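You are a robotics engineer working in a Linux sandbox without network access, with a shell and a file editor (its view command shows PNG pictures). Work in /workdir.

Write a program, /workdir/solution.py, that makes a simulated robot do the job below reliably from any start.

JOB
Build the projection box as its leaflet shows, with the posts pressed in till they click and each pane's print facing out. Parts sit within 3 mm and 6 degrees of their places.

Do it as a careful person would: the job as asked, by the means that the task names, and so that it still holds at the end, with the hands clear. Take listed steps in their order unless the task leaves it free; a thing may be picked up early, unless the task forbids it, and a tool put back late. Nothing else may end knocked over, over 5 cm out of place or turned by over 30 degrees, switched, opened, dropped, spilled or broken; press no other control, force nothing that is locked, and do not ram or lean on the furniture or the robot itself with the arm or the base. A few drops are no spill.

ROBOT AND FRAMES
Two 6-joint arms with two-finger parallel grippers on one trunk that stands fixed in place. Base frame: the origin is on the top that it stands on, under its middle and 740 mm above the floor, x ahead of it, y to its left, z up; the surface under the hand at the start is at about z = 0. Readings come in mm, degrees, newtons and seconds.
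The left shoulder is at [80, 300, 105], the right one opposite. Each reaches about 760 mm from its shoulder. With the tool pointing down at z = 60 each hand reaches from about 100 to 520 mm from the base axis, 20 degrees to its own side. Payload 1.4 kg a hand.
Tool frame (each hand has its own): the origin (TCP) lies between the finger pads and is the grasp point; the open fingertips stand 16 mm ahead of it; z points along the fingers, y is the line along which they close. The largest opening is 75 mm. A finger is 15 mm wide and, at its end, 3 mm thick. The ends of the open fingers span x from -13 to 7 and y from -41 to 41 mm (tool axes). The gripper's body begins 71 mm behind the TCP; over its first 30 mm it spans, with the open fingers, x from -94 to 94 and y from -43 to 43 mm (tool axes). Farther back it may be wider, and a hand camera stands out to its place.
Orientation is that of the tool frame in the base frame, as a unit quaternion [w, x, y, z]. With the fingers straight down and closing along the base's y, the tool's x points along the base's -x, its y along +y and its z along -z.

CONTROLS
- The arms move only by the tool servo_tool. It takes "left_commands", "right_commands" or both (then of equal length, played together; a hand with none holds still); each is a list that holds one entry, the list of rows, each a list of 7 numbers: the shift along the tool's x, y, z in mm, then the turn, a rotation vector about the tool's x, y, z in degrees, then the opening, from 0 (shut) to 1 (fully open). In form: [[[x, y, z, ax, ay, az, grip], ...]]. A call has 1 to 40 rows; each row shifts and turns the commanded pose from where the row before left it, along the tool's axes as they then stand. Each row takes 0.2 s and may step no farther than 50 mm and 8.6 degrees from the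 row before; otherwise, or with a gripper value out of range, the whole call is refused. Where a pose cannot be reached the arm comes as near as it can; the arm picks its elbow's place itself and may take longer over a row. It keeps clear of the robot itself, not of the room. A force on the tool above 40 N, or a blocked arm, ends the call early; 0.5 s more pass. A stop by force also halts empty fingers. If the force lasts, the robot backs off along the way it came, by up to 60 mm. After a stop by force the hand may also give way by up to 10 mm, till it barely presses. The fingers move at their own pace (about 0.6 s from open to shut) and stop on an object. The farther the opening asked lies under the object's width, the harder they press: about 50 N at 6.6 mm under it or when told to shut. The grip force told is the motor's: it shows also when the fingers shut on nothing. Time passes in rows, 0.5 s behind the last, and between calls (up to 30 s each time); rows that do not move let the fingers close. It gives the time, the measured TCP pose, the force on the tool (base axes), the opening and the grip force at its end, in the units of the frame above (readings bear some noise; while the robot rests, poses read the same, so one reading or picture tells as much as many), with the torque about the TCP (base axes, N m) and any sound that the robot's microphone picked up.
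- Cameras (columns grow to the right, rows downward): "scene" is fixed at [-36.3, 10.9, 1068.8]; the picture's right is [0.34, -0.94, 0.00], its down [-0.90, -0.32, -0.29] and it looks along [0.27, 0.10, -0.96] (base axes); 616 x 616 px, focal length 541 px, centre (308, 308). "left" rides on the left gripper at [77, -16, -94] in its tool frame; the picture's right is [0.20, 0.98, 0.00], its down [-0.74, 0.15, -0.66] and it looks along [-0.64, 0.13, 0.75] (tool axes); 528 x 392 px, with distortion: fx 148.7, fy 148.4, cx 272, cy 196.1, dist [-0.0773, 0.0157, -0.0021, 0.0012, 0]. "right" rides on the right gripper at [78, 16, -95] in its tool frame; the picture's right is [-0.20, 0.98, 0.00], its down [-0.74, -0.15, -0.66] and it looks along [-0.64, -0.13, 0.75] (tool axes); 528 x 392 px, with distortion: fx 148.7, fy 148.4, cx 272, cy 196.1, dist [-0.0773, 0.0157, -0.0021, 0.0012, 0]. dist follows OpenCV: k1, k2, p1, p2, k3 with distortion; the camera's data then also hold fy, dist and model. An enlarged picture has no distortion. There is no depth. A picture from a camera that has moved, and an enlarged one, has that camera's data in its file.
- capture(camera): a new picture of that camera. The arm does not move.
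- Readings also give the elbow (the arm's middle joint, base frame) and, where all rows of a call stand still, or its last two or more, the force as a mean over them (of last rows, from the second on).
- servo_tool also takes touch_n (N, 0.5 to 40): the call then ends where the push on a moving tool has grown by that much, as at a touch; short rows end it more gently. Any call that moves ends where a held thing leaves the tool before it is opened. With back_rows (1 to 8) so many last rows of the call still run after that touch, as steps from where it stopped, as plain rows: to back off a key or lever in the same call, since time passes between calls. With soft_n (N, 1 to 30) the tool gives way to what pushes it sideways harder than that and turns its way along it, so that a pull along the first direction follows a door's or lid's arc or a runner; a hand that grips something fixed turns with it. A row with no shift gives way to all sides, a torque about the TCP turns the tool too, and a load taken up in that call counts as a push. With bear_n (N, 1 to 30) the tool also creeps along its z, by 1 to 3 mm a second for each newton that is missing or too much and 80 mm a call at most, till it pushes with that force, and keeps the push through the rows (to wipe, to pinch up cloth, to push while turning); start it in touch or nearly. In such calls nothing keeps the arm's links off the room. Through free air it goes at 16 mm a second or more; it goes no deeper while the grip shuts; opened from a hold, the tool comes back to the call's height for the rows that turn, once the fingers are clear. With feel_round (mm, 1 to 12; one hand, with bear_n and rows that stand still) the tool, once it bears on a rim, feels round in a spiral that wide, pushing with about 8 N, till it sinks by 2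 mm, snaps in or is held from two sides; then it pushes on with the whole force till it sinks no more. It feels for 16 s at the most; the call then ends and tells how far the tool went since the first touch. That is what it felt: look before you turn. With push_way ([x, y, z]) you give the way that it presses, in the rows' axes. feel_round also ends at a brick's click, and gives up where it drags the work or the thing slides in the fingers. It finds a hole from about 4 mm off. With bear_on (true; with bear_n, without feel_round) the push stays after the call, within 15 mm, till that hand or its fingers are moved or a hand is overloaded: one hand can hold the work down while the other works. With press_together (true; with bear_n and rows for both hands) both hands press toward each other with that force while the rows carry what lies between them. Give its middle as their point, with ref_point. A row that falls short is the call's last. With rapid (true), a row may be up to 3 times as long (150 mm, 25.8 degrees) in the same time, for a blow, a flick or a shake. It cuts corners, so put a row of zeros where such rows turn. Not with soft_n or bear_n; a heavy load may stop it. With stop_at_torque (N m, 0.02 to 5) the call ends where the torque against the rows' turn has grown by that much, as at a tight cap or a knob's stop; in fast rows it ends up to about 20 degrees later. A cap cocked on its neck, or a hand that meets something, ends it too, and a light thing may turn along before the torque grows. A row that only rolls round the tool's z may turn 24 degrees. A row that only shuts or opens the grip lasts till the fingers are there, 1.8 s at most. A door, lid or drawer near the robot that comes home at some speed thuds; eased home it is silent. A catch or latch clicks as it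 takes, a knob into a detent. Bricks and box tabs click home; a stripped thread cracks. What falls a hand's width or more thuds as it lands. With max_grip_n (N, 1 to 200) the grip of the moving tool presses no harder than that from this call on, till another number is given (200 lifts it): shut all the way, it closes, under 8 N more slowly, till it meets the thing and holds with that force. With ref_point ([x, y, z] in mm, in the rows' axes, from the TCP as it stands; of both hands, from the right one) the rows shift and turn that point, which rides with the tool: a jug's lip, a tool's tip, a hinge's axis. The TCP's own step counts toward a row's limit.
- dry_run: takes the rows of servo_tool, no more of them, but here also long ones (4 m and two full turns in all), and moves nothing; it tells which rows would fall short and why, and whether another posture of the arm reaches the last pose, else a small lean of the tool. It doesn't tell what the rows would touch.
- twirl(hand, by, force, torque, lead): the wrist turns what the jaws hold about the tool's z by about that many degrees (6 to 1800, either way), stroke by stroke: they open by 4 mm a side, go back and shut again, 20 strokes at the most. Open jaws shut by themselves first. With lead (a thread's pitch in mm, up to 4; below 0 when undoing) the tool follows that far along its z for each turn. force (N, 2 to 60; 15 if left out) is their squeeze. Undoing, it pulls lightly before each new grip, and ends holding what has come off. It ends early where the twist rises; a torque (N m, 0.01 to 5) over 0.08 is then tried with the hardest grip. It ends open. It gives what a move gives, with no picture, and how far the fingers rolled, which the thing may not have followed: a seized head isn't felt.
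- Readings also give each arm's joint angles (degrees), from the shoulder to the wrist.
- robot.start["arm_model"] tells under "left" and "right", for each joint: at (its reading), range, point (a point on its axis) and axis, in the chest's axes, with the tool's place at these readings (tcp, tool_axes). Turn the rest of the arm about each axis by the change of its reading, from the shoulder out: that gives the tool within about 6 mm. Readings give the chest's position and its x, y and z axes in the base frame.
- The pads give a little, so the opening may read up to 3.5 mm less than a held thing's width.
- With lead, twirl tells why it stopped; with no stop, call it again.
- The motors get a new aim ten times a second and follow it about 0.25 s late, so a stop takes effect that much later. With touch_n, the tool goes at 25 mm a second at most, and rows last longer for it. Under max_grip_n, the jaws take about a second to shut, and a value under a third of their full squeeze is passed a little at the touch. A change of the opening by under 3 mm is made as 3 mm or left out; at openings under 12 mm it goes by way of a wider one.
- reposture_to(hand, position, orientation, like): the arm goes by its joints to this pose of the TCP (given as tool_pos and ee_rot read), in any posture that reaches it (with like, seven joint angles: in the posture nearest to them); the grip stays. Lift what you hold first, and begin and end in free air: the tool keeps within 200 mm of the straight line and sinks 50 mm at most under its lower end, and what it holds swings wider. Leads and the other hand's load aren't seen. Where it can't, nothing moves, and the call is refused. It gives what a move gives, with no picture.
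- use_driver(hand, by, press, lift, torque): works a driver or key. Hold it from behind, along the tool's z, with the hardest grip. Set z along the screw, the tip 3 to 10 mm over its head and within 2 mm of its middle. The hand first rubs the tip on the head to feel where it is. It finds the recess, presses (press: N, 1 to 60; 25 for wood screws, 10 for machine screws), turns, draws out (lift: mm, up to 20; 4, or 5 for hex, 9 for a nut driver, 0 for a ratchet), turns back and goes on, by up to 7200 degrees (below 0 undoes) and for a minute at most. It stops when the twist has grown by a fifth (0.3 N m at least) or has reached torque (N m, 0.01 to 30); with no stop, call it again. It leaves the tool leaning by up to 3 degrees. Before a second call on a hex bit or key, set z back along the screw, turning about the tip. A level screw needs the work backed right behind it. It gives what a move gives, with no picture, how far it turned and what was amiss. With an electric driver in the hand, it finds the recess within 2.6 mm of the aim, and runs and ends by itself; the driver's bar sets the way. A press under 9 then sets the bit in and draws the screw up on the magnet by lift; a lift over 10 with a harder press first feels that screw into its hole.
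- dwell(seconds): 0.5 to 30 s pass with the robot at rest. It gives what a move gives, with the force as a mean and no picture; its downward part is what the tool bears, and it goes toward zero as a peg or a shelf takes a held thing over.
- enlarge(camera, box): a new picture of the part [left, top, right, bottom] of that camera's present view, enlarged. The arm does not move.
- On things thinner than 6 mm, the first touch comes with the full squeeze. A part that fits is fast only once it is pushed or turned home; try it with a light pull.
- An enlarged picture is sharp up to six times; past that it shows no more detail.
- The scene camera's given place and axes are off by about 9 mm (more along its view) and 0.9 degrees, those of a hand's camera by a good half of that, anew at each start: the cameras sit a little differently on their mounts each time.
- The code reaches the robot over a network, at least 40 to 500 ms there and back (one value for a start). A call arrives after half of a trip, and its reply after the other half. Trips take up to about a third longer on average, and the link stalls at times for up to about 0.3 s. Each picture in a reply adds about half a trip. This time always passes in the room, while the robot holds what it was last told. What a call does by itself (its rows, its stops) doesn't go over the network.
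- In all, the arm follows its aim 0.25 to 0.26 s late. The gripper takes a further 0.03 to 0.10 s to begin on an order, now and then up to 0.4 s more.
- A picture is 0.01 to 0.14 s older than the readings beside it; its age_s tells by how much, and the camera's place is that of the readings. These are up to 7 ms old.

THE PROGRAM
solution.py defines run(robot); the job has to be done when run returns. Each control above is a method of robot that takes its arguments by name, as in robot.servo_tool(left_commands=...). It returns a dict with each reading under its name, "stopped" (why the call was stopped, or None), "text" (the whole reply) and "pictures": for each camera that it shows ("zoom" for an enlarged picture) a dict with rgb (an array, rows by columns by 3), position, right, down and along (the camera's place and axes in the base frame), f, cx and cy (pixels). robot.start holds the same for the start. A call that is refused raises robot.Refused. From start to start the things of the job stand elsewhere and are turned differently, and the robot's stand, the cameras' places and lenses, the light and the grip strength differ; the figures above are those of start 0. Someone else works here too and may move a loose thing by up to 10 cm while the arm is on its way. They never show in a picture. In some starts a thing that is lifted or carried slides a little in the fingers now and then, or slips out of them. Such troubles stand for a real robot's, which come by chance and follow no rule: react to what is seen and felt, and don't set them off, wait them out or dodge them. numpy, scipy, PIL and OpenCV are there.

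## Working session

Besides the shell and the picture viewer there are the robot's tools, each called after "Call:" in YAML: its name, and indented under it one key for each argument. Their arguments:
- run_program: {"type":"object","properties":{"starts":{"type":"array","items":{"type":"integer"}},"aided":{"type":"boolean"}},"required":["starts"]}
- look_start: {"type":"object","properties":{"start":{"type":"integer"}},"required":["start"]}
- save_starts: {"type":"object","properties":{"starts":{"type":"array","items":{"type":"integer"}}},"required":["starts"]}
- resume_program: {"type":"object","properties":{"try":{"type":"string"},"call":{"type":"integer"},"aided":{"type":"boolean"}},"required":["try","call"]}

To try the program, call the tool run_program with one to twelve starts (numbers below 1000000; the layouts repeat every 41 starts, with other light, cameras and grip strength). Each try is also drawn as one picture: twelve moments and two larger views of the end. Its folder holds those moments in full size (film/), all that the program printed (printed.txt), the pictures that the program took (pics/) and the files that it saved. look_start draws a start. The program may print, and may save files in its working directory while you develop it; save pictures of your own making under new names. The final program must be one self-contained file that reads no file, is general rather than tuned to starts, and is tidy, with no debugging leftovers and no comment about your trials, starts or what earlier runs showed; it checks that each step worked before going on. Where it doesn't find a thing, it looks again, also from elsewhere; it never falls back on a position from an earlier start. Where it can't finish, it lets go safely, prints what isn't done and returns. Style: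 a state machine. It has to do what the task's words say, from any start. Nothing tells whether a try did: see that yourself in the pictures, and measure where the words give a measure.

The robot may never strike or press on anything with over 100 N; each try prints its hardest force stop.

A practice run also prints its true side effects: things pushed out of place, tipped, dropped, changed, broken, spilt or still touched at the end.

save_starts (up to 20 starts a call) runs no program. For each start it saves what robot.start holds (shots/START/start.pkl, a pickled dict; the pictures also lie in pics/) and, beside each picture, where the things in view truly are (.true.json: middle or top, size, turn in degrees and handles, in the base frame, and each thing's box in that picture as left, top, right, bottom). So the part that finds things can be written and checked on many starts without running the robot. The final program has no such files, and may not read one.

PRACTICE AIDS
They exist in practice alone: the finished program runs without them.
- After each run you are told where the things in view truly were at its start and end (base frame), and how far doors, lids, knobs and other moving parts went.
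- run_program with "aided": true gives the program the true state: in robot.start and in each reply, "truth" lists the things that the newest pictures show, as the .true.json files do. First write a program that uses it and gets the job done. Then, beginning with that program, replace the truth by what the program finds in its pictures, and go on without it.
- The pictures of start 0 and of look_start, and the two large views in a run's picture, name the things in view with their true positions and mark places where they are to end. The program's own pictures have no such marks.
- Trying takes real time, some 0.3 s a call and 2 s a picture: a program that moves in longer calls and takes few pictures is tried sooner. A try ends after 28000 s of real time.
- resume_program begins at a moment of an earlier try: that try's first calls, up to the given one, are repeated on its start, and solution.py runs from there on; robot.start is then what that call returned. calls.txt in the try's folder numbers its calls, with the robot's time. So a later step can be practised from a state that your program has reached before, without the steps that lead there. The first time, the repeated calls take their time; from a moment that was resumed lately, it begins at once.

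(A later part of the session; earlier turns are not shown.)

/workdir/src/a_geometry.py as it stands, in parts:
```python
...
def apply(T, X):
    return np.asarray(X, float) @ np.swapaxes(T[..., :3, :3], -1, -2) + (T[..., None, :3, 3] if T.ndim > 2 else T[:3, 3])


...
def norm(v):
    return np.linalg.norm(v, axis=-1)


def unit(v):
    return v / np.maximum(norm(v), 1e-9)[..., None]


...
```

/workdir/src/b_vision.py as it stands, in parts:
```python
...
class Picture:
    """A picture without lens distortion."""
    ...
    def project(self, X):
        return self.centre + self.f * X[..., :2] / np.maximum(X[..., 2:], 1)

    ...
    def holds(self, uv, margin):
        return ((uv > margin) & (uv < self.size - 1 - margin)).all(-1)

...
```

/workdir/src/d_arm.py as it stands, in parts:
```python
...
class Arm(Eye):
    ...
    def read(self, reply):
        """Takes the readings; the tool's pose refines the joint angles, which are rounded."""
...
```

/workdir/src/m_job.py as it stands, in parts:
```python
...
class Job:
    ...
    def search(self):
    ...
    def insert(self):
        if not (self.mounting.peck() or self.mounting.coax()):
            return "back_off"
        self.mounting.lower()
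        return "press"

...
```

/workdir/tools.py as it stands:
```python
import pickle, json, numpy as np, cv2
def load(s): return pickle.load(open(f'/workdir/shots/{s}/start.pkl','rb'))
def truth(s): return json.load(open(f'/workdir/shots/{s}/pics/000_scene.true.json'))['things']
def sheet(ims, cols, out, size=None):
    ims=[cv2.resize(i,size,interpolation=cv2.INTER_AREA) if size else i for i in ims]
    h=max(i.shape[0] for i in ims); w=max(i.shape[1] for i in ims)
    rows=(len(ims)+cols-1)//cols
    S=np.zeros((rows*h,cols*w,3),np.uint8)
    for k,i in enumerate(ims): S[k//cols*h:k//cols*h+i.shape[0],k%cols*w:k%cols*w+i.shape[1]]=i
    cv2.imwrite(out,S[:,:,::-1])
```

```bash
cd /workdir; cat src/a_geometry.py src/b_vision.py
```

```text
import contextlib
import itertools

import cv2
import numpy as np
from scipy.optimize import least_squares
from scipy.spatial.transform import Rotation

# ----------------------------------------------------------------------------- rigid motions
# Poses are 4 x 4 matrices in mm; a twist is a shift (mm) and a rotation vector (degrees).

EX, EY, EZ = np.eye(3)
DEG = np.pi / 180
DOWN = np.diag([-1.0, 1.0, -1.0])


def rot(v):
    return Rotation.from_rotvec(np.asarray(v, float) * DEG).as_matrix()


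def rotvec(R):
    return Rotation.from_matrix(R).as_rotvec() / DEG


def about(axis, angle):
    """Rotation (or stack of rotations) about the coordinate axis 0, 1 or 2."""
    angle = np.asarray(angle, float) * DEG
    i, j = (axis + 1) % 3, (axis + 2) % 3
    R = np.zeros(angle.shape + (3, 3))
    R[..., axis, axis] = 1
    R[..., i, i] = R[..., j, j] = np.cos(angle)
    R[..., j, i] = np.sin(angle)
    R[..., i, j] = -np.sin(angle)
    return R


def pose(p=(0, 0, 0), R=np.eye(3)):
    p, R = np.asarray(p, float), np.asarray(R, float)
    T = np.zeros(np.broadcast_shapes(p.shape[:-1], R.shape[:-2]) + (4, 4))
    T[..., :3, :3], T[..., :3, 3], T[..., 3, 3] = R, p, 1
    return T


def flat(x, y, z, yaw):
    return pose((x, y, z), about(2, yaw))


def inv(T):
    R = np.swapaxes(T[..., :3, :3], -1, -2)
    return pose(-(R @ T[..., :3, 3:])[..., 0], R)


def apply(T, X):
    return np.asarray(X, float) @ np.swapaxes(T[..., :3, :3], -1, -2) + (T[..., None, :3, 3] if T.ndim > 2 else T[:3, 3])


def step(twist):
    twist = np.asarray(twist, float)
    return pose(twist[..., :3], rot(twist[..., 3:]))


def twist(T):
    return np.concatenate([T[..., :3, 3], rotvec(T[..., :3, :3])], -1)


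def offset(A, B):
    """Shift and turn from A to B, in the axes that both are given in."""
    return np.r_[B[:3, 3] - A[:3, 3], rotvec(B[:3, :3] @ A[:3, :3].T)]


def moved(T, shift=(0, 0, 0), turn=(0, 0, 0)):
    return pose(T[..., :3, 3] + shift, rot(turn) @ T[..., :3, :3])


def raised(T, height):
    return moved(T, (0, 0, height))


def between(A, B, n):
    """n poses on the straight way from A to B, B included."""
    d = offset(A, B) * (np.arange(1, n + 1) / n)[:, None]
    return pose(A[:3, 3] + d[:, :3], rot(d[:, 3:]) @ A[:3, :3])


def adjoint(T):
    """Carries a small twist in T's own frame over to the frame that T is given in."""
    R, A = T[:3, :3], np.zeros((6, 6))
    A[:3, :3] = A[3:, 3:] = R
    A[:3, 3:] = np.cross(T[:3, 3], R.T).T * DEG
    return A


def spread(*sigmas):
    """Covariance of a twist from six standard deviations, or from one for shifts and one for turns."""
    return np.diag(np.square(np.repeat(sigmas, 6 // len(sigmas)).astype(float)))


def carry(cov, T):
    A = adjoint(T)
    return A @ cov @ A.T


def fuse(A, cov_a, B, cov_b):
    """Two estimates of a pose made one."""
    gain = cov_a @ np.linalg.inv(cov_a + cov_b)
    return A @ step(gain @ twist(inv(A) @ B)), cov_a - gain @ cov_a


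def wrap(angle, period=360):
    return (angle + period / 2) % period - period / 2


def yaw_of(T):
    return np.arctan2(T[1, 0] - T[0, 1], T[0, 0] + T[1, 1]) / DEG


def tilt_of(T):
    return np.arccos(np.clip(T[2, 2], -1, 1)) / DEG


def norm(v):
    return np.linalg.norm(v, axis=-1)


def unit(v):
    return v / np.maximum(norm(v), 1e-9)[..., None]


class Boxes:
    """A set of oriented boxes."""

    def __init__(self, frames=(), halves=()):
        self.frames = np.array(frames, float).reshape(-1, 4, 4)
        self.halves = np.array(halves, float).reshape(-1, 3)

    @staticmethod
    def spanning(*corners):
        lo, hi = np.array(corners, float).reshape(-1, 2, 3).transpose(1, 0, 2)
        return Boxes(pose((lo + hi) / 2), abs(hi - lo) / 2)

    def __add__(self, other):
        return Boxes(np.r_[self.frames, other.frames], np.r_[self.halves, other.halves])

    def at(self, T):
        return Boxes(T @ self.frames, self.halves)

    def grown(self, margin):
        return Boxes(self.frames, np.maximum(self.halves + margin, 0.01))

    def corners(self):
        signs = np.array(list(itertools.product((-1, 1), repeat=3)))
        return apply(self.frames, signs * self.halves[:, None]).reshape(-1, 3)

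    def skin(self, pitch):
        """Points on the boxes' faces, at most pitch apart."""
        points = []
        for frame, half in zip(self.frames, self.halves):
            axes = [np.linspace(-h, h, int(np.ceil(2 * h / pitch)) + 1) for h in half]
            grid = np.stack(np.meshgrid(*axes), -1).reshape(-1, 3)
            points.append(apply(frame, grid[(abs(grid) > half - 1e-6).any(1)]))
        return np.concatenate(points)

    def distance(self, X):
        """Signed distance of each point to the nearest box."""
        X = np.asarray(X, np.float32)
        best = np.full(X.shape[:-1], 999, np.float32)
        for frame, half in zip(self.frames.astype(np.float32), self.halves.astype(np.float32)):
            d = abs((X - frame[:3, 3]) @ frame[:3, :3]) - half
            out = np.maximum(d, 0)
            outside = np.sqrt(out[..., 0] ** 2 + out[..., 1] ** 2 + out[..., 2] ** 2)
            inside = np.minimum(np.maximum(np.maximum(d[..., 0], d[..., 1]), d[..., 2]), 0)
            best = np.minimum(best, outside + inside)
        return best

    def hit(self, eye, X, near, far):
        """Which of the rays from the eye through X meet a box between these fractions of the way."""
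        if not len(self.frames):
            return np.zeros(len(X), bool)
        back = inv(self.frames)
        origin = apply(back, eye[None])
        ray = apply(back, X) - origin
        ray[abs(ray) < 1e-9] = 1e-9
        a, b = (-self.halves[:, None] - origin) / ray, (self.halves[:, None] - origin) / ray
        enter, leave = np.minimum(a, b).max(-1), np.maximum(a, b).min(-1)
        return (np.maximum(enter, near) < np.minimum(leave, far)).any(0)


# ----------------------------------------------------------------------------- pictures and edge models

# An edge's kind: weights on log red, green and blue that come out near 1 for "inside less outside".
DARK, BRIGHT, ORANGE, GREEN, BLUE, YELLOW, PALE_GREEN, PALE_BLUE, PALE_YELLOW, CREASE, STROKE = range(11)
GREY = np.ones(3) / 3
EDGE_WEIGHTS = np.array([-GREY / 0.25, GREY / 0.15, [3.3, -2.0, -1.3], [-3.3, 4.0, -0.7], [-3.3, 0, 3.3], [1.7, 1.7, -3.4],
                         [-6, 9, -3], [-8, 0, 8], [3.5, 3.5, -7], GREY / 0.10, GREY / 0.15], np.float32)
GAMMA = 1.5
RANDOM = np.random.default_rng(0)


class Picture:
    """A picture without lens distortion."""

    def __init__(self, data):
        self.f = np.array([data["f"], data.get("fy", data["f"])], float)
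        self.centre = np.array([data["cx"], data["cy"]]) - 0.5
        self.rgb = np.ascontiguousarray(data["rgb"])
        if data.get("dist") is not None:
            K = np.array([[self.f[0], 0, self.centre[0]], [0, self.f[1], self.centre[1]], [0, 0, 1]])
            self.rgb = cv2.undistort(self.rgb, K, np.array(data["dist"], float))
        self.size = np.array(self.rgb.shape[1::-1])
        self.blurred = {}

    def log(self, sigma):
        if sigma not in self.blurred:
            self.blurred[sigma] = np.log(cv2.GaussianBlur(self.rgb.astype(np.float32), (0, 0), sigma) + 18)
        return self.blurred[sigma]

    def tint(self, kind):
        """How much each pixel has of a colour, from 0 to 1."""
        r, g, b = np.moveaxis(self.log(0.8), -1, 0)
        grey, yellow = (r + g + b) / 3, np.minimum(r, g) - b
        return np.clip({ORANGE: (r - g - 0.25) / 0.3, BLUE: (b - np.maximum(r, g) - 0.16) / 0.25,
                        GREEN: (g - np.maximum(r, b) - 0.12) / 0.25, YELLOW: (yellow - 0.45) / 0.4,
                        PALE_YELLOW: (yellow - 0.1 - 2 * np.maximum(r - g - 0.1, 0)) / 0.2,
                        DARK: (np.percentile(grey, 65) - grey - 0.55) / 0.5,
                        BRIGHT: (grey - np.median(grey) + 0.1 - 2 * np.maximum(b - r - 0.1, 0)) / 0.3}[kind], 0, 1)

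    def uncovered(self, boxes):
        """1 where a pixel's ray passes all these boxes of the camera's frame, else 0."""
        mask = np.ones(self.rgb.shape[:2], np.uint8)
        for corners in boxes.corners().reshape(-1, 8, 3):
            if corners[:, 2].min() > 1:
                cv2.fillConvexPoly(mask, cv2.convexHull(np.clip(self.project(corners), -9999, 9999).astype(np.int32)), 0)
        return mask

    def project(self, X):
        return self.centre + self.f * X[..., :2] / np.maximum(X[..., 2:], 1)

    def rays(self, uv):
        uv = np.asarray(uv, float)
        return unit(np.concatenate([(uv - self.centre) / self.f, np.ones(uv.shape[:-1] + (1,))], -1))

    def holds(self, uv, margin):
        return ((uv > margin) & (uv < self.size - 1 - margin)).all(-1)

    def read(self, uv, sigma):
        grid = uv.astype(np.float32).reshape(-1, uv.shape[-2], 2)
        return cv2.remap(self.log(sigma), grid, None, cv2.INTER_LINEAR, borderMode=cv2.BORDER_REPLICATE).reshape(uv.shape[:-1] + (3,))


class Model:
    """The edges by which a thing is recognised, as points a millimetre apart, and the solids that hide them.
    Tinted sheets hide only the edges of other things."""

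    def __init__(self):
        self.rows = np.zeros((0, 17))
        self.opaque, self.tinted = Boxes(), Boxes()
        self.rounds = []

    @staticmethod
    def _rows(P, tangent, inward, faces, kind, crease):
        return np.column_stack([P] + [np.broadcast_to(v, P.shape) for v in (tangent, inward, *faces)]
                               + [np.full(len(P), kind), np.full(len(P), crease)])

    @staticmethod
    def _line(a, b, inward, faces, kind, crease):
        a, b = np.array(a, float), np.array(b, float)
        n = max(int(norm(b - a)), 2)
        return Model._rows(a + (np.arange(1, n) / n)[:, None] * (b - a), unit(b - a), inward, faces, kind, crease)

    def line(self, a, b, inward, kind, face=(0, 0, 0)):
        """A mark on a face; one without a face shows from both sides."""
        self.rows = np.r_[self.rows, self._line(a, b, inward, (face, face), kind, kind)]

    def outline(self, corners, kind, face=(0, 0, 0), trim=0.0):
        corners = np.array(corners, float)
        for a, b in zip(corners, np.roll(corners, -1, 0)):
            along = unit(b - a)
            inward = corners.mean(0) - a
            self.line(a + trim * along, b - trim * along, unit(inward - inward @ along * along), kind, face)

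    def rectangle(self, x, y, z, kind, face=(0, 0, 0), trim=0.0):
        self.outline([(x[0], y[0], z), (x[1], y[0], z), (x[1], y[1], z), (x[0], y[1], z)], kind, face, trim)

    def circle(self, centre, radius, kind, face=(0, 0, 0), wall=0, crease=None):
        """A circle round z; with a wall, the rim of a cylinder; a negative wall puts the inside outside."""
        angle = np.linspace(0, 2 * np.pi, int(2 * np.pi * radius), endpoint=False)
        out = np.column_stack([np.cos(angle), np.sin(angle), 0 * angle])
        inward = -out - face if wall > 0 else out if wall < 0 else -out
        rows = self._rows(centre + radius * out, np.cross(EZ, out), inward, (face, out if wall > 0 else face),
                          kind, kind if crease is None else crease)
        self.rows = np.r_[self.rows, rows]

    def edge(self, a, b, faces, kind, crease=CREASE):
        """A solid's edge between two faces: of that kind against the background, a crease where both faces show."""
        self.rows = np.r_[self.rows, self._line(a, b, -np.add(*faces), faces, kind, crease)]

    def box(self, lo, hi, kind, crease=CREASE, skip=lambda a, b: False, opaque=True):
        ends = np.array([lo, hi], float)
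        for axis, i, j in itertools.product(range(3), (0, 1), (0, 1)):
            u, v = (axis + 1) % 3, (axis + 2) % 3
            a, b = ends.copy()
            a[u] = b[u] = ends[i, u]
            a[v] = b[v] = ends[j, v]
            if not skip(a, b):
                self.edge(a, b, ((2 * i - 1) * np.eye(3)[u], (2 * j - 1) * np.eye(3)[v]), kind, crease)
        if opaque:
            self.opaque += Boxes.spanning(lo, hi)

    def cylinder(self, x, y, z, radius, kind):
        """The wall of a cylinder along z."""
        self.rounds.append((np.array([x, y, 0.0]), z, radius, kind))
        half = (radius * np.cos(np.pi / 8), radius * np.sin(np.pi / 8), (z[1] - z[0]) / 2)
        self.opaque += Boxes([flat(x, y, np.mean(z), a) for a in (0, 45, 90, 135)], [half] * 4)

    def join(self, other, T):
        """Adds another model that stands upright at T."""
        turned = (other.rows[:, 3:15].reshape(-1, 4, 3) @ T[:3, :3].T).reshape(-1, 12)
        self.rows = np.r_[self.rows, np.column_stack([apply(T, other.rows[:, :3]), turned, other.rows[:, 15:]])]
        self.rounds += [(apply(T, centre), *rest) for centre, *rest in other.rounds]
        self.opaque += other.screen(T)

    def screen(self, T):
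        return (self.opaque + self.tinted).at(T)

    def visible(self, eye, blockers=None):
        """Points, tangents, inward directions and kinds of the edges that show from the eye."""
        rows = [self.rows]
        for centre, z, radius, kind in self.rounds:
            away = (eye - centre) * (1, 1, 0)
            if norm(away) > 1.05 * radius:
                for side in (-1, 1):
                    out = about(2, side * np.arccos(radius / norm(away)) / DEG) @ unit(away)
                    foot = centre + radius * out
                    rows.append(self._line(foot + z[0] * EZ, foot + z[1] * EZ, -out, (unit(away), -unit(away)), kind, CREASE))
        rows = np.concatenate(rows)
        sight = unit(eye - rows[:, :3])
        facing = np.column_stack([(rows[:, k:k + 3] * sight).sum(1) for k in (9, 12)])
        marks = (rows[:, 9:12] == rows[:, 12:15]).all(1)
        kinds = np.where(facing.min(1) > 0, rows[:, 16], rows[:, 15]).astype(int)
        keep = ((facing.max(1) > np.where(kinds == STROKE, 0.25, 0.03)) | ~rows[:, 9:15].any(1)) & (kinds >= 0)
        rows, kinds, marks = rows[keep], kinds[keep], marks[keep]
        P, solid = rows[:, :3], self.opaque.grown(-0.15)
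        beyond = P - 0.6 * unit(rows[:, 6:9])
        kinds[~marks & (solid + (blockers or Boxes())).hit(eye, beyond, 1.0, 9.0) & (kinds != DARK)] = CREASE
        keep = ~solid.hit(eye, P, 0.0, 1 - 0.8 / norm(eye))
        if blockers is not None:
            keep &= ~blockers.hit(eye, P, 0.0, 1 - 2.0 / norm(eye))
        return P[keep], rows[keep, 3:6], rows[keep, 6:9], kinds[keep]


def in_view(model, picture, X, blockers):
    """The share of a model's edges toward the camera that are neither hidden nor outside the picture."""
    eye = inv(X)[:3, 3]
    shown = picture.holds(picture.project(apply(X, model.visible(eye, blockers.at(inv(X)))[0])), 3)
    return shown.sum() / max(len(model.visible(eye)[0]), 1)


class Edges:
    """A model's visible edges in one picture, thinned to a given spacing in pixels."""

    def __init__(self, visible, picture, X, spacing, margin=3):
        P, tangent, inward, kinds = visible
        centre = apply(X, P)
        uv = picture.project(centre)
        along = picture.project(apply(X, P + tangent)) - uv
        inside = picture.holds(uv, margin) & (centre[:, 2] > 15)
        count = np.floor(np.cumsum(np.minimum(norm(along), spacing) * inside) / spacing)
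        keep = np.diff(count, prepend=0) > 0
        normal = unit(along[keep] @ np.array([[0, 1], [-1, 0]]))
        toward = picture.project(apply(X, P[keep] + inward[keep])) - uv[keep]
        self.normal = normal * np.where((normal * toward).sum(1) < 0, -1, 1)[:, None]
        self.P, self.uv, self.kinds, self.picture = P[keep], uv[keep], kinds[keep], picture

    def strengths(self, X, sigma):
        """How strongly the blurred picture shows each edge, for a stack of poses."""
        uv = self.picture.project(apply(X, self.P))
        gap = self.normal * (1.0 + sigma)
        jump = ((self.picture.read(uv + gap, sigma) - self.picture.read(uv - gap, sigma)) * EDGE_WEIGHTS[self.kinds]).sum(-1)
        jump = np.where(self.kinds == CREASE, 0.5 * abs(jump), jump) * (self.kinds != STROKE)
        return np.tanh(jump) * self.picture.holds(uv, 0)

    def peaks(self, reach):
        """Offsets along the normal and strengths of the three best edges in the picture near each point."""
        s = np.arange(-reach - 3, reach + 3.1, 0.5)
        side = self.normal @ np.array([[0, 1], [-1, 0]])
        line = self.uv[:, None] + s[:, None] * self.normal[:, None]
        colour = sum(self.picture.read(line + k * side[:, None], 0.7) for k in (-1.5, 0, 1.5)) / 3
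        level = (colour * EDGE_WEIGHTS[self.kinds][:, None]).sum(-1)
        jump = level[:, 7:-3] - level[:, 3:-7]
        jump = np.where((self.kinds == CREASE)[:, None], abs(jump), jump)
        dip = np.minimum(level[:, 10:], level[:, :-10]) * 0.5 + (level[:, 10:] + level[:, :-10]) * 0.25 - level[:, 5:-5]
        response = np.where((self.kinds == STROKE)[:, None], dip, jump)
        a, b, c = response[:, :-2], response[:, 1:-1], response[:, 2:]
        height = np.where((b > a) & (b >= c) & (b > 0.25), b, 0)
        best = np.argsort(-np.tanh(height) * (1 - 0.5 * abs(s[6:-6]) / reach), 1)[:, :3]
        strengths = np.tanh(np.take_along_axis(height, best, 1))
        # The exact place comes from plain brightness, since the logarithm shifts an edge toward its darker side.
        rows, near = np.arange(len(best))[:, None, None], best[..., None] + np.arange(2, 11)
        light = np.exp(GAMMA * colour)
        rise = light[rows, near + 2] - light[rows, near - 2]
        slope = (rise * rise[:, :, 4:5]).sum(-1)
        slope = np.where((self.kinds == STROKE)[:, None, None], np.pad(response, ((0, 0), (5, 5)))[rows, near], slope)
        k = 2 + slope[..., 2:7].argmax(-1)[..., None]
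        a, b, c = (np.take_along_axis(slope, k + d, -1)[..., 0] for d in (-1, 0, 1))
        return s[best + 2 + k[..., 0]] + 0.25 * np.clip((c - a) / np.maximum(2 * b - a - c, 1e-6), -1, 1), strengths

    def errors(self, X):
        """How far each point has moved along its normal at pose X, and how that changes with a twist."""
        C = apply(X, self.P)
        n = self.normal * self.picture.f
        slope = np.column_stack([n, -(n * C[:, :2]).sum(1) / C[:, 2]]) / C[:, 2:] @ X[:3, :3]
        moved_by = ((self.picture.project(C) - self.uv) * self.normal).sum(1)
        return moved_by, np.column_stack([slope, np.cross(self.P, slope) * DEG])


class Fit:
    """A pose in the camera's frame, its covariance, the number of edge points in view and the share of them found."""

    def __init__(self, X, cov, count, share, doubt):
        self.X, self.cov, self.count, self.share, self.doubt = X, cov, count, share, doubt
        self.score = share * min(count / 60, 1) ** 0.5 - 0.004 * doubt
        self.evidence = count * (2 * share - 1)

    def error(self):
        """The covariance with what the edges' residuals do not tell: above all, distance is less sure."""
        ray = np.r_[inv(self.X)[:3, 3], 0, 0, 0]
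        return 3 * self.cov + spread(0.2, 0.25) + np.outer(ray, ray) * 0.007 ** 2


def refine(model, pictures, X, prior, cov, blockers, reaches):
    """Pulls the model's edges onto the pictures' edges."""
    pull = np.linalg.inv(cov)
    information, count, share = pull, 0, 0.0
    for reach in reaches:
        visible = model.visible(inv(X)[:3, 3], blockers and blockers.at(inv(X)))
        sets = [e for e in (Edges(visible, p, X, 4.0 if reach < 5 else 6.0) for p in pictures) if len(e.P)]
        if not sets:
            return Fit(X, cov, 0, 0.0, 0.0)
        places, strengths = (np.concatenate(v) for v in zip(*(e.peaks(reach) for e in sets)))
        for sigma in np.maximum(reach * np.array([0.55, 0.4, 0.3, 0.25]), 0.7):
            moved_by, J = (np.concatenate(v) for v in zip(*(e.errors(X) for e in sets)))
            gaps = places - moved_by[:, None]
            votes = strengths ** 2 * np.exp(-0.5 * (gaps / sigma) ** 2)
            total = votes.sum(1)
            gap = (votes * gaps).sum(1) / np.maximum(total, 1e-9)
            weight = total / (total + 0.15) / max(1.2, 0.6 * sigma) ** 2
            information = pull + J.T @ (J * weight[:, None])
            X = X @ step(np.linalg.solve(information, J.T @ (weight * gap) - pull @ twist(inv(prior) @ X)))
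        count, share = len(gap), float(((abs(gaps) < 1.3) & (strengths > 0.3)).any(1).mean())
    away = twist(inv(prior) @ X)
    return Fit(X, np.linalg.inv(information), count, share, away @ pull @ away)


def search(model, picture, prior, cov, blockers, keep, tries):
    """The few most promising poses round a prior, by sampling ever closer round the best so far."""
    edges = Edges(model.visible(inv(prior)[:3, 3], blockers and blockers.at(inv(prior))), picture, prior, 4.0, -40)
    if len(edges.P) < 8:
        return []
    pick = np.linspace(0, len(edges.P) - 1, min(len(edges.P), 110)).astype(int)
    edges.P, edges.uv, edges.normal, edges.kinds = edges.P[pick], edges.uv[pick], edges.normal[pick], edges.kinds[pick]
    root = np.linalg.cholesky(cov)
    J = edges.errors(prior)[1] @ root
    effects, axes = np.linalg.eigh(J.T @ J / len(J))
    effects = np.sqrt(np.maximum(effects, 1e-9))
    if effects[-1] < 1.5:
        return [(1.0, prior)]
    seeds, scale = np.zeros((1, 6)), np.full(6, 1.2)
    for sigma in [s for s in (9, 5, 3) if s < 0.5 * effects[-1]] + [1.5]:
        z = np.r_[seeds, seeds[RANDOM.integers(len(seeds), size=tries)] + (RANDOM.normal(size=(tries, 6)) * scale) @ axes.T]
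        scores = edges.strengths(prior @ step(z @ root.T), sigma).mean(1) - 0.004 * (z ** 2).sum(1)
        order = np.argsort(-scores)[:tries // 25]
        seeds, scores, scale = z[order], scores[order], np.minimum(0.6 * sigma / effects, 0.6)
    chosen = []
    for k, seed in enumerate(seeds):
        if len(chosen) < keep and all(norm((seed - seeds[c]) @ axes * effects) > 3 for c in chosen):
            chosen.append(k)
    return [(scores[k], prior @ step(root @ seeds[k])) for k in chosen]


def fit(model, pictures, priors, cov, blockers=None, keep=4, tries=1200):
    """The best fit near any of the priors; the first picture is the widest. All poses are in the camera's frame."""
    def rough(X, prior):
        return refine(model, pictures[:1], X, prior, cov, blockers, (7, 4, 2.5)), prior

    starts = [(score, X, prior) for prior in priors for score, X in search(model, pictures[0], prior, cov, blockers, keep, tries)]
    starts = sorted(starts, key=lambda s: -s[0])[:keep + len(priors) // 3]
    fits = [rough(X, prior) for _, X, prior in starts + [(0.0, priors[0], priors[0])] * (len(priors) == 1 or not starts)]
    best, prior = max(fits, key=lambda r: r[0].score)
    if best.share < 0.93:
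        fits += [rough(X, prior) for _, X in search(model, pictures[0], best.X, cov / 4, blockers, keep, tries)]
        best, prior = max(fits, key=lambda r: r[0].score)
    if len(pictures) == 1:
        return refine(model, pictures, best.X, prior, cov, blockers, (2.5,))
    others = [prior] + [X for _, X in search(model, pictures[1], prior, cov, blockers, 2, tries)]
    fits = [refine(model, pictures, X, prior, cov, blockers, (5, 3, 2.5) if X is best.X else (9, 5, 3, 2.5)) for X in [best.X] + others]
    return max(fits, key=lambda f: f.score)
```

```bash
cd /workdir; cat tmp/fs.py; grep -n "pane" runs/043_start14/log.txt | grep fit | head -40
```

```text
import sys,cv2,glob,numpy as np
sys.path.insert(0,'/workdir')
from tools import sheet
r,s=sys.argv[1].split('_'); d='/workdir/runs/%03d_start%s'%(int(r),s); ims=[]
for k in sys.argv[2:]:
    im=cv2.imread(d+'/fits/%03d.jpg'%int(k.rstrip('ab')))[:,:,::-1]
    parts=[im[:,i:i+792] for i in range(0,im.shape[1],792)]
    ims+=parts[:1] if k.endswith('a') else parts[-1:] if k.endswith('b') else parts
sheet(ims,2 if len(ims)<=4 else 3,'/workdir/tmp/v.png',(720,535) if len(ims)<=4 else (528,392))
15:  6    0.0   fit009 spot s blue pane share 0.70 n 326 moved [-3.7  2.2 -6.5  0.5  0.1  6.2] d 1192 2.5s
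16:  6    0.0   fit010 spot s blue pane share 0.72 n 324 moved [ 0.2  0.1 -0.4 -0.  -0.1 -0. ] d 1192 1.6s
17:  7    0.0   fit011 spot s blue pane share 0.43 n 336 moved [-11.7  24.8 -23.   11.1  -2.1   5.7] d 1220 5.0s
18:  8    0.0   fit012 spot s blue pane share 0.35 n 349 moved [19.9 -2.4  5.2 -0.1 -4.3 -5.6] d 1177 4.2s
19:  9    0.0   fit013 spot s blue pane share 0.30 n 358 moved [-22.2 -21.9   5.6   2.   10.6  -6. ] d 1242 5.6s
21: 10    0.0   fit014 spot s green pane share 0.77 n 385 moved [ 7.6  4.1 -8.7  0.6 -0.1 -5.9] d 1217 3.1s
22: 10    0.0   fit015 spot s green pane share 0.78 n 386 moved [ 0.1  0.1 -0.3 -0.   0.  -0. ] d 1217 3.6s
30: 20   44.7   fit020 spot s blue pane share 0.70 n 326 moved [-3.7  2.2 -6.3  0.5  0.1  6.2] d 1192 2.0s
31: 20   44.7   fit021 spot s blue pane share 0.71 n 324 moved [ 0.2  0.1 -0.6 -0.  -0.1 -0. ] d 1192 1.2s
32: 21   44.7   fit022 spot s blue pane share 0.41 n 340 moved [-11.7  24.8 -23.3  10.9   0.1   6.1] d 1220 4.3s
33: 22   44.7   fit023 spot s blue pane share 0.36 n 320 moved [ 2.3  3.2 -9.7  0.5  0.3 -6. ] d 1188 5.7s
34: 23   44.7   fit024 spot s blue pane share 0.25 n 374 moved [-10.2  -5.6   9.1  -0.4   8.7   1.9] d 1227 3.4s
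36: 24   44.7   fit025 spot s green pane share 0.77 n 385 moved [ 7.6  4.  -8.4  0.6 -0.1 -5.9] d 1217 3.1s
37: 24   44.7   fit026 spot s green pane share 0.78 n 386 moved [ 0.1  0.1 -0.4  0.  -0.  -0. ] d 1217 6.0s
450:390  948.8   fit152 sight l green pane share 0.96 n 293 moved [ 1.6  2.8  0.8  1.3 -0.2 -0.2] d 284 2.3s
454:393  956.4   fit153 sight l green pane share 0.88 n 139 moved [ 0.1 -2.1  0.2 -0.1  0.5 -0.1] d 222 1.2s
457:403  972.2   fit154 in_hand l green pane share 0.90 n 187 moved [ 1.2 -0.4  0.1 -0.2  0.1 -0.2] d 167 1.7s
461:406  983.5   fit155 in_hand l green pane share 0.91 n 190 moved [ 0.7  0.3 -2.  -0.2  1.   0. ] d 169 2.0s
462:409  991.2   fit156 sight r green pane share 0.69 n 223 moved [-0.5  0.   2.1  0.  -1.   0.2] d 132 0.8s
466:418 1007.1   fit157 in_hand r green pane share 0.71 n 213 moved [-0.3 -0.7  0.4 -1.6  0.7 -0.5] d 79 2.3s
470:421 1016.0   fit158 in_hand r green pane share 0.60 n 207 moved [-0.5 -0.2 -0.5  1.1 -1.   0.7] d 78 3.6s
471:422 1016.0   fit159 in_hand r green pane share 0.62 n 197 moved [-0.5 -0.2 -0.5  1.2 -1.   0.7] d 78 1.8s
472:425 1028.8   fit160 sight l green pane share 0.88 n 185 moved [ 3.   0.4  0.4  0.2 -0.9 -0.1] d 227 1.9s
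476:436 1046.3   fit161 in_hand l green pane share 0.88 n 204 moved [-1.4  0.1 -1.9  0.1 -0.1 -0.2] d 180 1.0s
480:440 1060.4   fit162 in_hand l green pane share 0.80 n 203 moved [ 0.   0.   1.  -0.   0.1  0.1] d 179 2.9s
486:446 1076.1   fit165 over_base l green pane share 0.83 n 399 moved [ 1.4 -0.1  0.7  0.1  0.1  0.1] d 179 2.1s
489:448 1076.1   fit167 over_base r green pane share 0.94 n 315 moved [ 2.2 -1.2  1.5 -0.6  0.2  0.6] d 266 1.3s
507:462 1116.8   fit169 over_base l green pane share 0.82 n 404 moved [-0.2  0.1 -0.8  0.3 -0.1 -0.2] d 178 3.5s
510:464 1116.8   fit171 over_base r green pane share 0.96 n 372 moved [ 0.6 -1.4 -0.6 -0.5 -0.   0.5] d 270 1.3s
531:482 1163.5   fit173 over_base l green pane share 0.83 n 395 moved [-1.4 -0.6 -0.7  0.2  0.5 -0.3] d 179 3.4s
534:484 1163.5   fit175 over_base r green pane share 0.93 n 355 moved [ 0.3 -2.2 -0.6 -0.5  0.1  0.4] d 269 1.1s
551:494 1206.1   fit177 over_base l green pane share 0.44 n 295 moved [-1.8 -3.2 -1.7 -1.7  0.8 -1.7] d 211 1.2s
553:496 1206.1   fit179 over_base r green pane share 0.98 n 224 moved [ 1.7 -1.8 -1.4  0.   0.  -0.2] d 337 1.3s
559:501 1238.6   fit180 sight r blue pane share 0.94 n 335 moved [1.1 1.8 1.9 1.2 0.3 0. ] d 290 0.7s
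563:504 1248.4   fit181 sight r blue pane share 0.98 n 127 moved [ 1.8  0.  -0.  -0.1 -0.4 -0.2] d 221 0.4s
566:510 1260.3   fit182 in_hand r blue pane share 0.90 n 191 moved [-1.  -0.7  0.1 -0.6 -0.3 -0. ] d 144 1.9s
570:514 1273.6   fit183 in_hand r blue pane share 0.91 n 193 moved [-0.1  0.5 -0.1  0.3 -0.1 -0.2] d 144 1.4s
571:517 1281.3   fit184 sight l blue pane share 0.86 n 195 moved [ 0.5  0.4 -0.9  0.1  0.4 -0. ] d 138 1.8s
575:524 1294.2   fit185 in_hand l blue pane share 0.77 n 205 moved [ 0.  -0.3 -0.7 -0.5  0.6 -0.1] d 92 2.2s
579:528 1308.8   fit186 in_hand l blue pane share 0.76 n 202 moved [-0.1 -0.3 -1.1 -0.1 -0.   0. ] d 91 1.8s
```

```bash
cd /workdir; python tmp/fs.py 43_14 152 160 156 180 184 185
```

```text
(no output)
```

View /workdir/tmp/v.png

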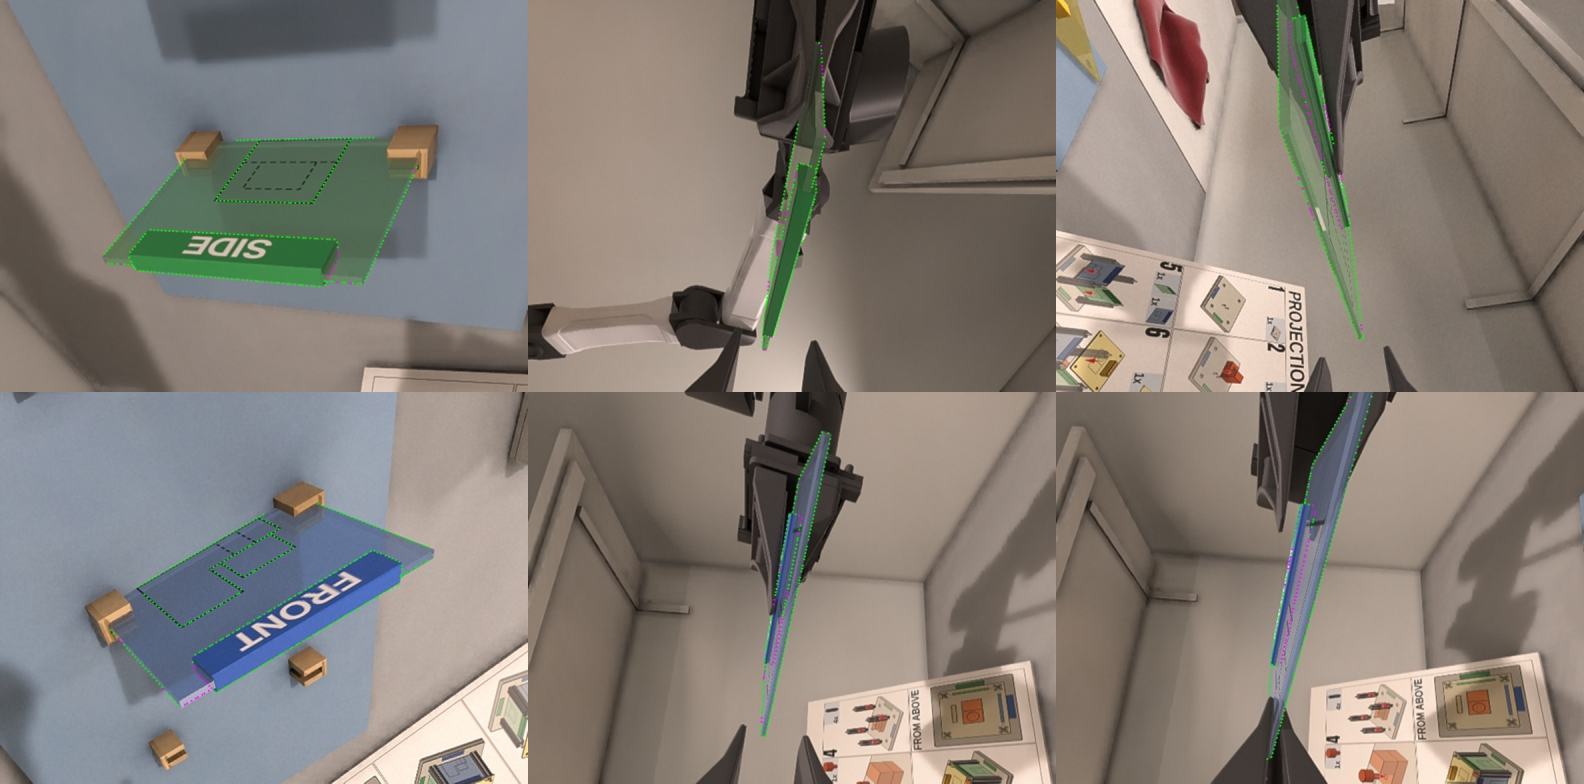

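```bash
cd /workdir; grep -n "over_base . \(blue\|green\) pane\|over_base . top" runs/043_start14/log.txt runs/043_start9/log.txt | cut -c1-120 | head -50; python tmp/fs.py 43_14 167a 179a 193a 197a 205a 209a
```

```text
runs/043_start14/log.txt:486:446 1076.1   fit165 over_base l green pane share 0.83 n 399 moved [ 1.4 -0.1  0.7  0.1  0.1
runs/043_start14/log.txt:489:448 1076.1   fit167 over_base r green pane share 0.94 n 315 moved [ 2.2 -1.2  1.5 -0.6  0.2
runs/043_start14/log.txt:507:462 1116.8   fit169 over_base l green pane share 0.82 n 404 moved [-0.2  0.1 -0.8  0.3 -0.1
runs/043_start14/log.txt:510:464 1116.8   fit171 over_base r green pane share 0.96 n 372 moved [ 0.6 -1.4 -0.6 -0.5 -0. 
runs/043_start14/log.txt:531:482 1163.5   fit173 over_base l green pane share 0.83 n 395 moved [-1.4 -0.6 -0.7  0.2  0.5
runs/043_start14/log.txt:534:484 1163.5   fit175 over_base r green pane share 0.93 n 355 moved [ 0.3 -2.2 -0.6 -0.5  0.1
runs/043_start14/log.txt:551:494 1206.1   fit177 over_base l green pane share 0.44 n 295 moved [-1.8 -3.2 -1.7 -1.7  0.8
runs/043_start14/log.txt:553:496 1206.1   fit179 over_base r green pane share 0.98 n 224 moved [ 1.7 -1.8 -1.4  0.   0. 
runs/043_start14/log.txt:594:553 1363.3   fit192 over_base r blue pane share 0.83 n 340 moved [-0.4  0.4  0.2  0.1 -0.4 
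runs/043_start14/log.txt:597:555 1363.3   fit194 over_base l blue pane share 0.93 n 401 moved [ 0.6  0.1 -1.  -0.8  0.2 
runs/043_start14/log.txt:608:562 1396.7   fit196 over_base r blue pane share 0.85 n 348 moved [0.3 1.4 0.5 0.4 0.2 0.3] 
runs/043_start14/log.txt:611:564 1396.7   fit198 over_base l blue pane share 0.93 n 395 moved [-0.1  0.8 -0.4 -0.5  0.2 
runs/043_start14/log.txt:628:575 1433.7   fit200 over_base r blue pane share 0.85 n 326 moved [-0.2 -0.6  0.6  0.2 -0.3 
runs/043_start14/log.txt:631:577 1433.7   fit202 over_base l blue pane share 0.90 n 421 moved [ 0.1 -0.9 -0.2 -0.7 -0.  
runs/043_start14/log.txt:642:584 1465.7   fit204 over_base r blue pane share 0.82 n 345 moved [ 0.5 -1.   0.3  0.5  0.4 
runs/043_start14/log.txt:645:586 1465.7   fit206 over_base l blue pane share 0.94 n 403 moved [-0.6 -1.  -0.5 -0.4  0.1 
runs/043_start14/log.txt:664:597 1510.0   fit208 over_base r blue pane share 0.80 n 110 moved [ 0.7  0.2  0.4 -0.4  0.7 
runs/043_start14/log.txt:667:599 1510.0   fit210 over_base l blue pane share 0.98 n 274 moved [-0.5 -0.7 -0.2 -0.2  0.1 
runs/043_start14/log.txt:690:625 1600.4   fit217 over_base l top share 0.84 n 777 moved [-0.1 -0.6  0.3  0.1 -0.1  0.1] 
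runs/043_start14/log.txt:693:627 1600.4   fit219 over_base r top share 0.91 n 725 moved [-2.1 -2.9 -0.4  0.6 -0.6  0.4] 
runs/043_start14/log.txt:706:636 1635.4   fit221 over_base l top share 0.84 n 776 moved [ 0.2  2.5  1.3 -0.1  0.4 -0.2] 
runs/043_start14/log.txt:709:638 1635.4   fit223 over_base r top share 0.93 n 715 moved [-1.6  0.1  0.8  0.3 -0.2  0.1] 
runs/043_start14/log.txt:737:659 1691.2   fit225 over_base l top share 0.87 n 848 moved [ 0.9  1.7  1.4 -0.4 -0.1  0.1] 
runs/043_start14/log.txt:740:661 1691.2   fit227 over_base r top share 0.92 n 718 moved [-0.7 -0.   0.9  0.  -0.5  0. ] 
runs/043_start9/log.txt:580:549 1433.5   fit212 over_base r blue pane share 0.93 n 337 moved [ 0.1  0.4  0.   0.1  0.  -
runs/043_start9/log.txt:583:551 1433.5   fit214 over_base l blue pane share 0.97 n 704 moved [ 1.1  1.3  0.7  1.1  0.2 -
runs/043_start9/log.txt:600:564 1472.5   fit216 over_base r blue pane share 0.91 n 345 moved [-0.7 -0.4 -0.9 -0.4 -0.   
runs/043_start9/log.txt:603:566 1472.5   fit218 over_base l blue pane share 0.96 n 720 moved [ 0.   0.3 -0.4  0.3  0.1  
runs/043_start9/log.txt:624:584 1518.6   fit220 over_base r blue pane share 0.91 n 340 moved [-1.1  1.1 -1.3 -0.3 -0.3 -
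runs/043_start9/log.txt:627:586 1518.6   fit222 over_base l blue pane share 0.98 n 714 moved [-0.1  1.9 -0.6  0.4 -0.1 -
runs/043_start9/log.txt:634:589 1542.6   fit224 over_base r blue pane share 0.91 n 343 moved [-0.8 -0.  -1.2 -0.4 -0.2 -
runs/043_start9/log.txt:637:591 1542.6   fit226 over_base l blue pane share 0.97 n 721 moved [ 0.1  0.7 -0.2  0.4  0.  -
runs/043_start9/log.txt:655:602 1582.7   fit228 over_base r blue pane share 0.85 n 202 moved [-1.1 -0.2 -0.3  0.1  0.6  
runs/043_start9/log.txt:658:604 1582.7   fit230 over_base l blue pane share 0.98 n 510 moved [ 0.6  0.2  0.   0.1 -0.1  
runs/043_start9/log.txt:710:686 1787.2   fit248 over_base l green pane share 0.80 n 358 moved [ 0.8 -1.2 -0.4 -0.3  0.9 
runs/043_start9/log.txt:724:696 1809.9   fit250 over_base l green pane share 0.87 n 356 moved [-0.8 -1.8  1.7  0.  -0.7 
runs/043_start9/log.txt:733:701 1824.3   fit252 over_base l green pane share 0.85 n 355 moved [ 0.2  0.3  0.2  0.2 -0.2 
runs/043_start9/log.txt:750:710 1850.6   fit254 over_base l green pane share 0.95 n 115 moved [ 0.3  0.7 -0.3  0.4 -1.6 
runs/043_start9/log.txt:793:770 1995.4   fit269 over_base r top share 0.86 n 918 moved [ 0.2 -1.  -0.5  0.   0.1  0.3] d
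runs/043_start9/log.txt:796:772 1995.4   fit271 over_base l top share 0.86 n 937 moved [-0.7 -0.8 -1.9  0.5 -0.2  0.1] d
runs/043_start9/log.txt:803:775 2022.2   fit273 over_base r top share 0.87 n 918 moved [ 0.9  0.   1.2 -0.3  0.1  0.1] d
runs/043_start9/log.txt:806:777 2022.2   fit275 over_base l top share 0.86 n 957 moved [ 0.   0.1 -0.2  0.2 -0.1  0. ] d
runs/043_start9/log.txt:833:797 2073.6   fit277 over_base r top share 0.88 n 919 moved [ 0.6 -0.4  0.5 -0.3  0.1  0.2] d
runs/043_start9/log.txt:836:799 2073.6   fit279 over_base l top share 0.83 n 1071 moved [ 0.3 -0.7  0.4  0.1 -0.2 -0.2] 
```

View /workdir/tmp/v.png

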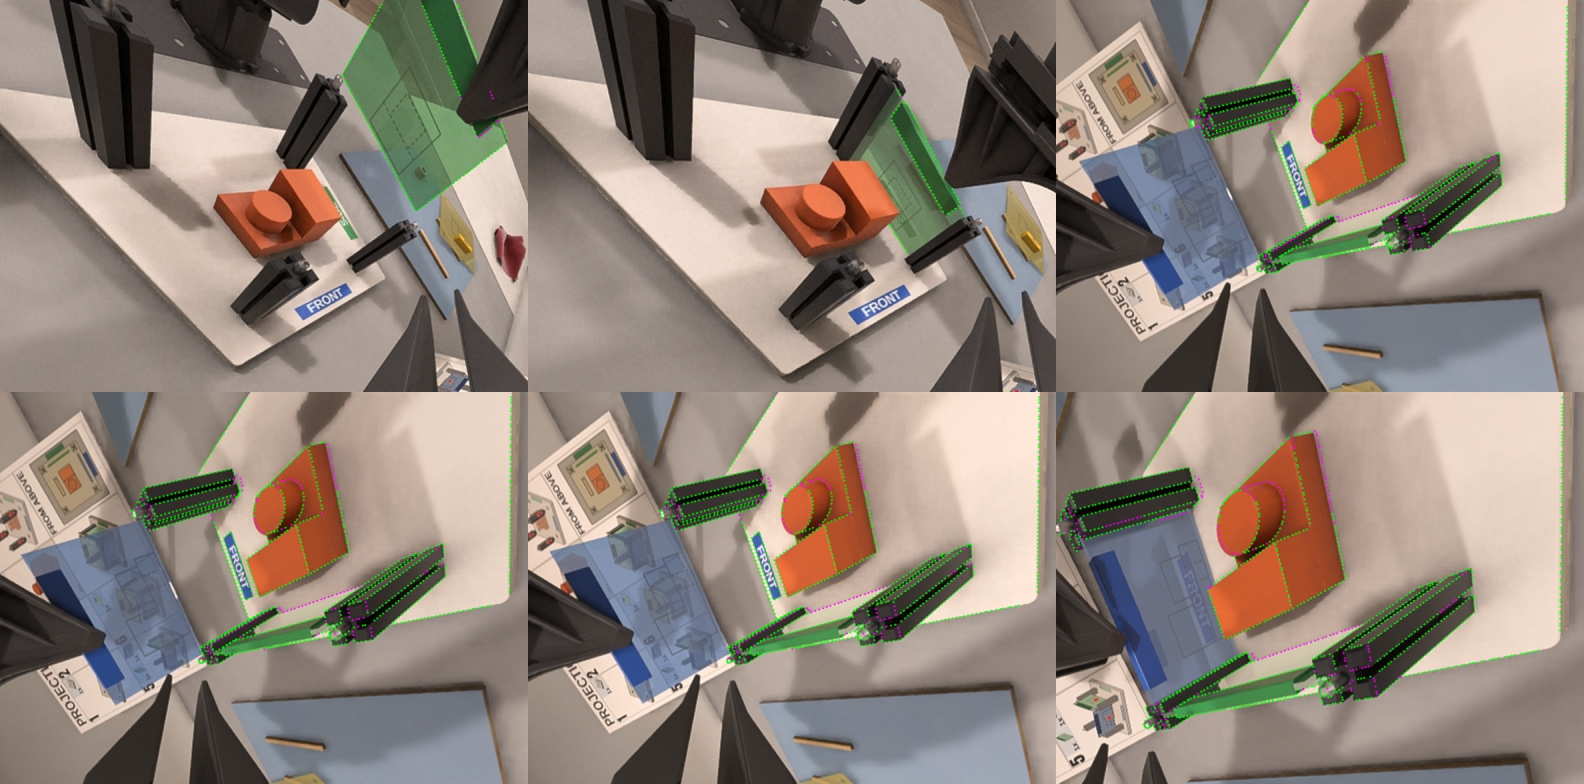

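```bash
cd /workdir; cat tmp/ed.py; cat dev.py | head -40; cat > tmp/lab.py <<'EOF'
import sys,glob,re,pickle
sys.path.insert(0,'/workdir')
from dev import *
label=np.stack(np.meshgrid(np.arange(-18,18.1,1.0),[-3.5],np.arange(86,92.1,2.0),indexing='ij'),-1)[:,0].transpose(1,0,2)
out=[]
for f in sorted(glob.glob('runs/04[13]_start*/log.txt')):
    for l in open(f):
        m=re.search(r'fit(\d+) (sight|over_base|spot) (.) (blue|green) pane share (\S+)',l)
        if not m or float(m[5])<0.7: continue
        try: model,pics,priors,cov,bl,k,X=pickle.load(open(f.replace('log.txt','fits/%s.pkl'%m[1]),'rb'))
        except Exception as e: continue
        eye=inv(X)[:3,3]; c=unit(eye-(0,0,89))[1]
        if abs(c)<0.3: continue
        P=apply(X,(label*(1,-np.sign(c),1)).reshape(-1,3))
        hid=bl.hit(np.zeros(3),P,0,0.98).mean()
        fo,ce,rgb=pics[0]; p=Picture(dict(f=fo[0],fy=fo[1],cx=ce[0]+.5,cy=ce[1]+.5,rgb=rgb))
        uv=p.project(P)
        if hid>0 or not p.holds(uv,0).all(): continue
        red=p.read(uv.reshape(4,-1,2),0.7)[...,0]
        out.append((m[2],m[3],m[4],c<0,abs(red[:,3:]-red[:,:-3]).mean(),abs(c),fo[0]/norm(P[0]),f[5:-8],m[1]))
for fn in ('spot','sight','over_base'):
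  for col in ('blue','green'):
    for fr in (True,False):
        v=sorted([o for o in out if o[0]==fn and o[2]==col and o[3]==fr],key=lambda o:o[4])
        if v: print(fn,col,'front' if fr else 'back',len(v),[(round(float(o[4]),2),round(float(o[5]),2),round(float(o[6]),1),o[7][2:],o[8]) for o in (v[:3] if fr else v[-3:])], 'median %.2f'%v[len(v)//2][4])
EOF
python tmp/lab.py
```

```text
def sub(f,*pairs):
    p='/workdir/src/'+f if '/' not in f else f; s=open(p).read()
    for a,b in zip(pairs[::2],pairs[1::2]):
        assert a in s,(f,a); s=s.replace(a,b)
    open(p,'w').write(s)
def cut(f,start,end,new):
    p='/workdir/src/'+f if '/' not in f else f; s=open(p).read(); a=s.index(start); b=s.index(end,a) if end else len(s)
    open(p,'w').write(s[:a]+new+s[b:])
import glob, pickle, json, time, sys, os
for _f in sorted(glob.glob('/workdir/src/*.py')): exec(compile(open(_f).read(),_f,'exec'))
from tools import sheet, load, truth
np.set_printoptions(precision=2,suppress=True,linewidth=170)
def campose(p):
    u,_,v=np.linalg.svd(np.array([p['right'],p['down'],p['along']],float).T); return pose(p['position'],u@v)
def overlay(pic,items,scale=2,blockers=None):
    im=cv2.resize(pic.rgb,None,fx=scale,fy=scale,interpolation=cv2.INTER_CUBIC)
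    for model,X in items:
        e=Edges(model.visible(inv(X)[:3,3],blockers and blockers.at(inv(X))),pic,X,4.0)
        if not len(e.P): continue
        pl,st=e.peaks(2.5); ok=((abs(pl)<1.3)&(st>.3)).any(1)
        for u,o in zip(e.uv,ok):
            cv2.circle(im,tuple(int(v*16) for v in (u+.5)*scale-.5),int(9*scale),(0,255,0) if o else (255,0,255),-1,cv2.LINE_AA,4)
    return im
spot blue front 12 [(0.46, 0.41, 2.1, '3_start31', '051'), (0.46, 0.41, 2.1, '3_start31', '050'), (0.51, 0.62, 1.8, '3_start35', '053')] median 0.52
spot blue back 5 [(0.01, 0.93, 2.6, '1_start14', '238'), (0.01, 0.92, 2.6, '1_start14', '237'), (0.01, 0.93, 2.6, '1_start14', '243')] median 0.01
spot green front 44 [(0.35, 0.74, 1.6, '3_start35', '055'), (0.35, 0.74, 1.6, '3_start35', '056'), (0.42, 0.31, 2.9, '1_start17', '040')] median 0.48
sight blue front 12 [(0.47, 0.48, 2.0, '3_start9', '189'), (0.52, 0.54, 2.3, '3_start35', '184'), (0.56, 0.4, 2.3, '3_start40', '213')] median 0.60
sight green front 12 [(0.28, 0.51, 1.8, '3_start9', '231'), (0.31, 0.5, 1.8, '3_start31', '223'), (0.35, 0.48, 1.7, '3_start12', '195')] median 0.46
over_base blue front 5 [(0.48, 0.77, 1.3, '1_start22', '242'), (0.53, 0.81, 1.6, '3_start9', '230'), (0.57, 0.72, 1.4, '1_start17', '283')] median 0.57
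over_base blue back 7 [(0.02, 0.86, 1.2, '3_start12', '246'), (0.02, 0.81, 1.3, '3_start14', '210'), (0.02, 0.81, 1.0, '3_start40', '238')] median 0.02
over_base green front 4 [(0.37, 0.54, 1.4, '3_start31', '249'), (0.47, 0.68, 1.7, '3_start40', '212'), (0.47, 0.71, 1.7, '3_start33', '242')] median 0.47
over_base green back 20 [(0.04, 0.97, 1.3, '1_start14', '221'), (0.04, 0.99, 1.3, '1_start14', '182'), (0.04, 0.97, 1.2, '1_start14', '225')] median 0.03
```

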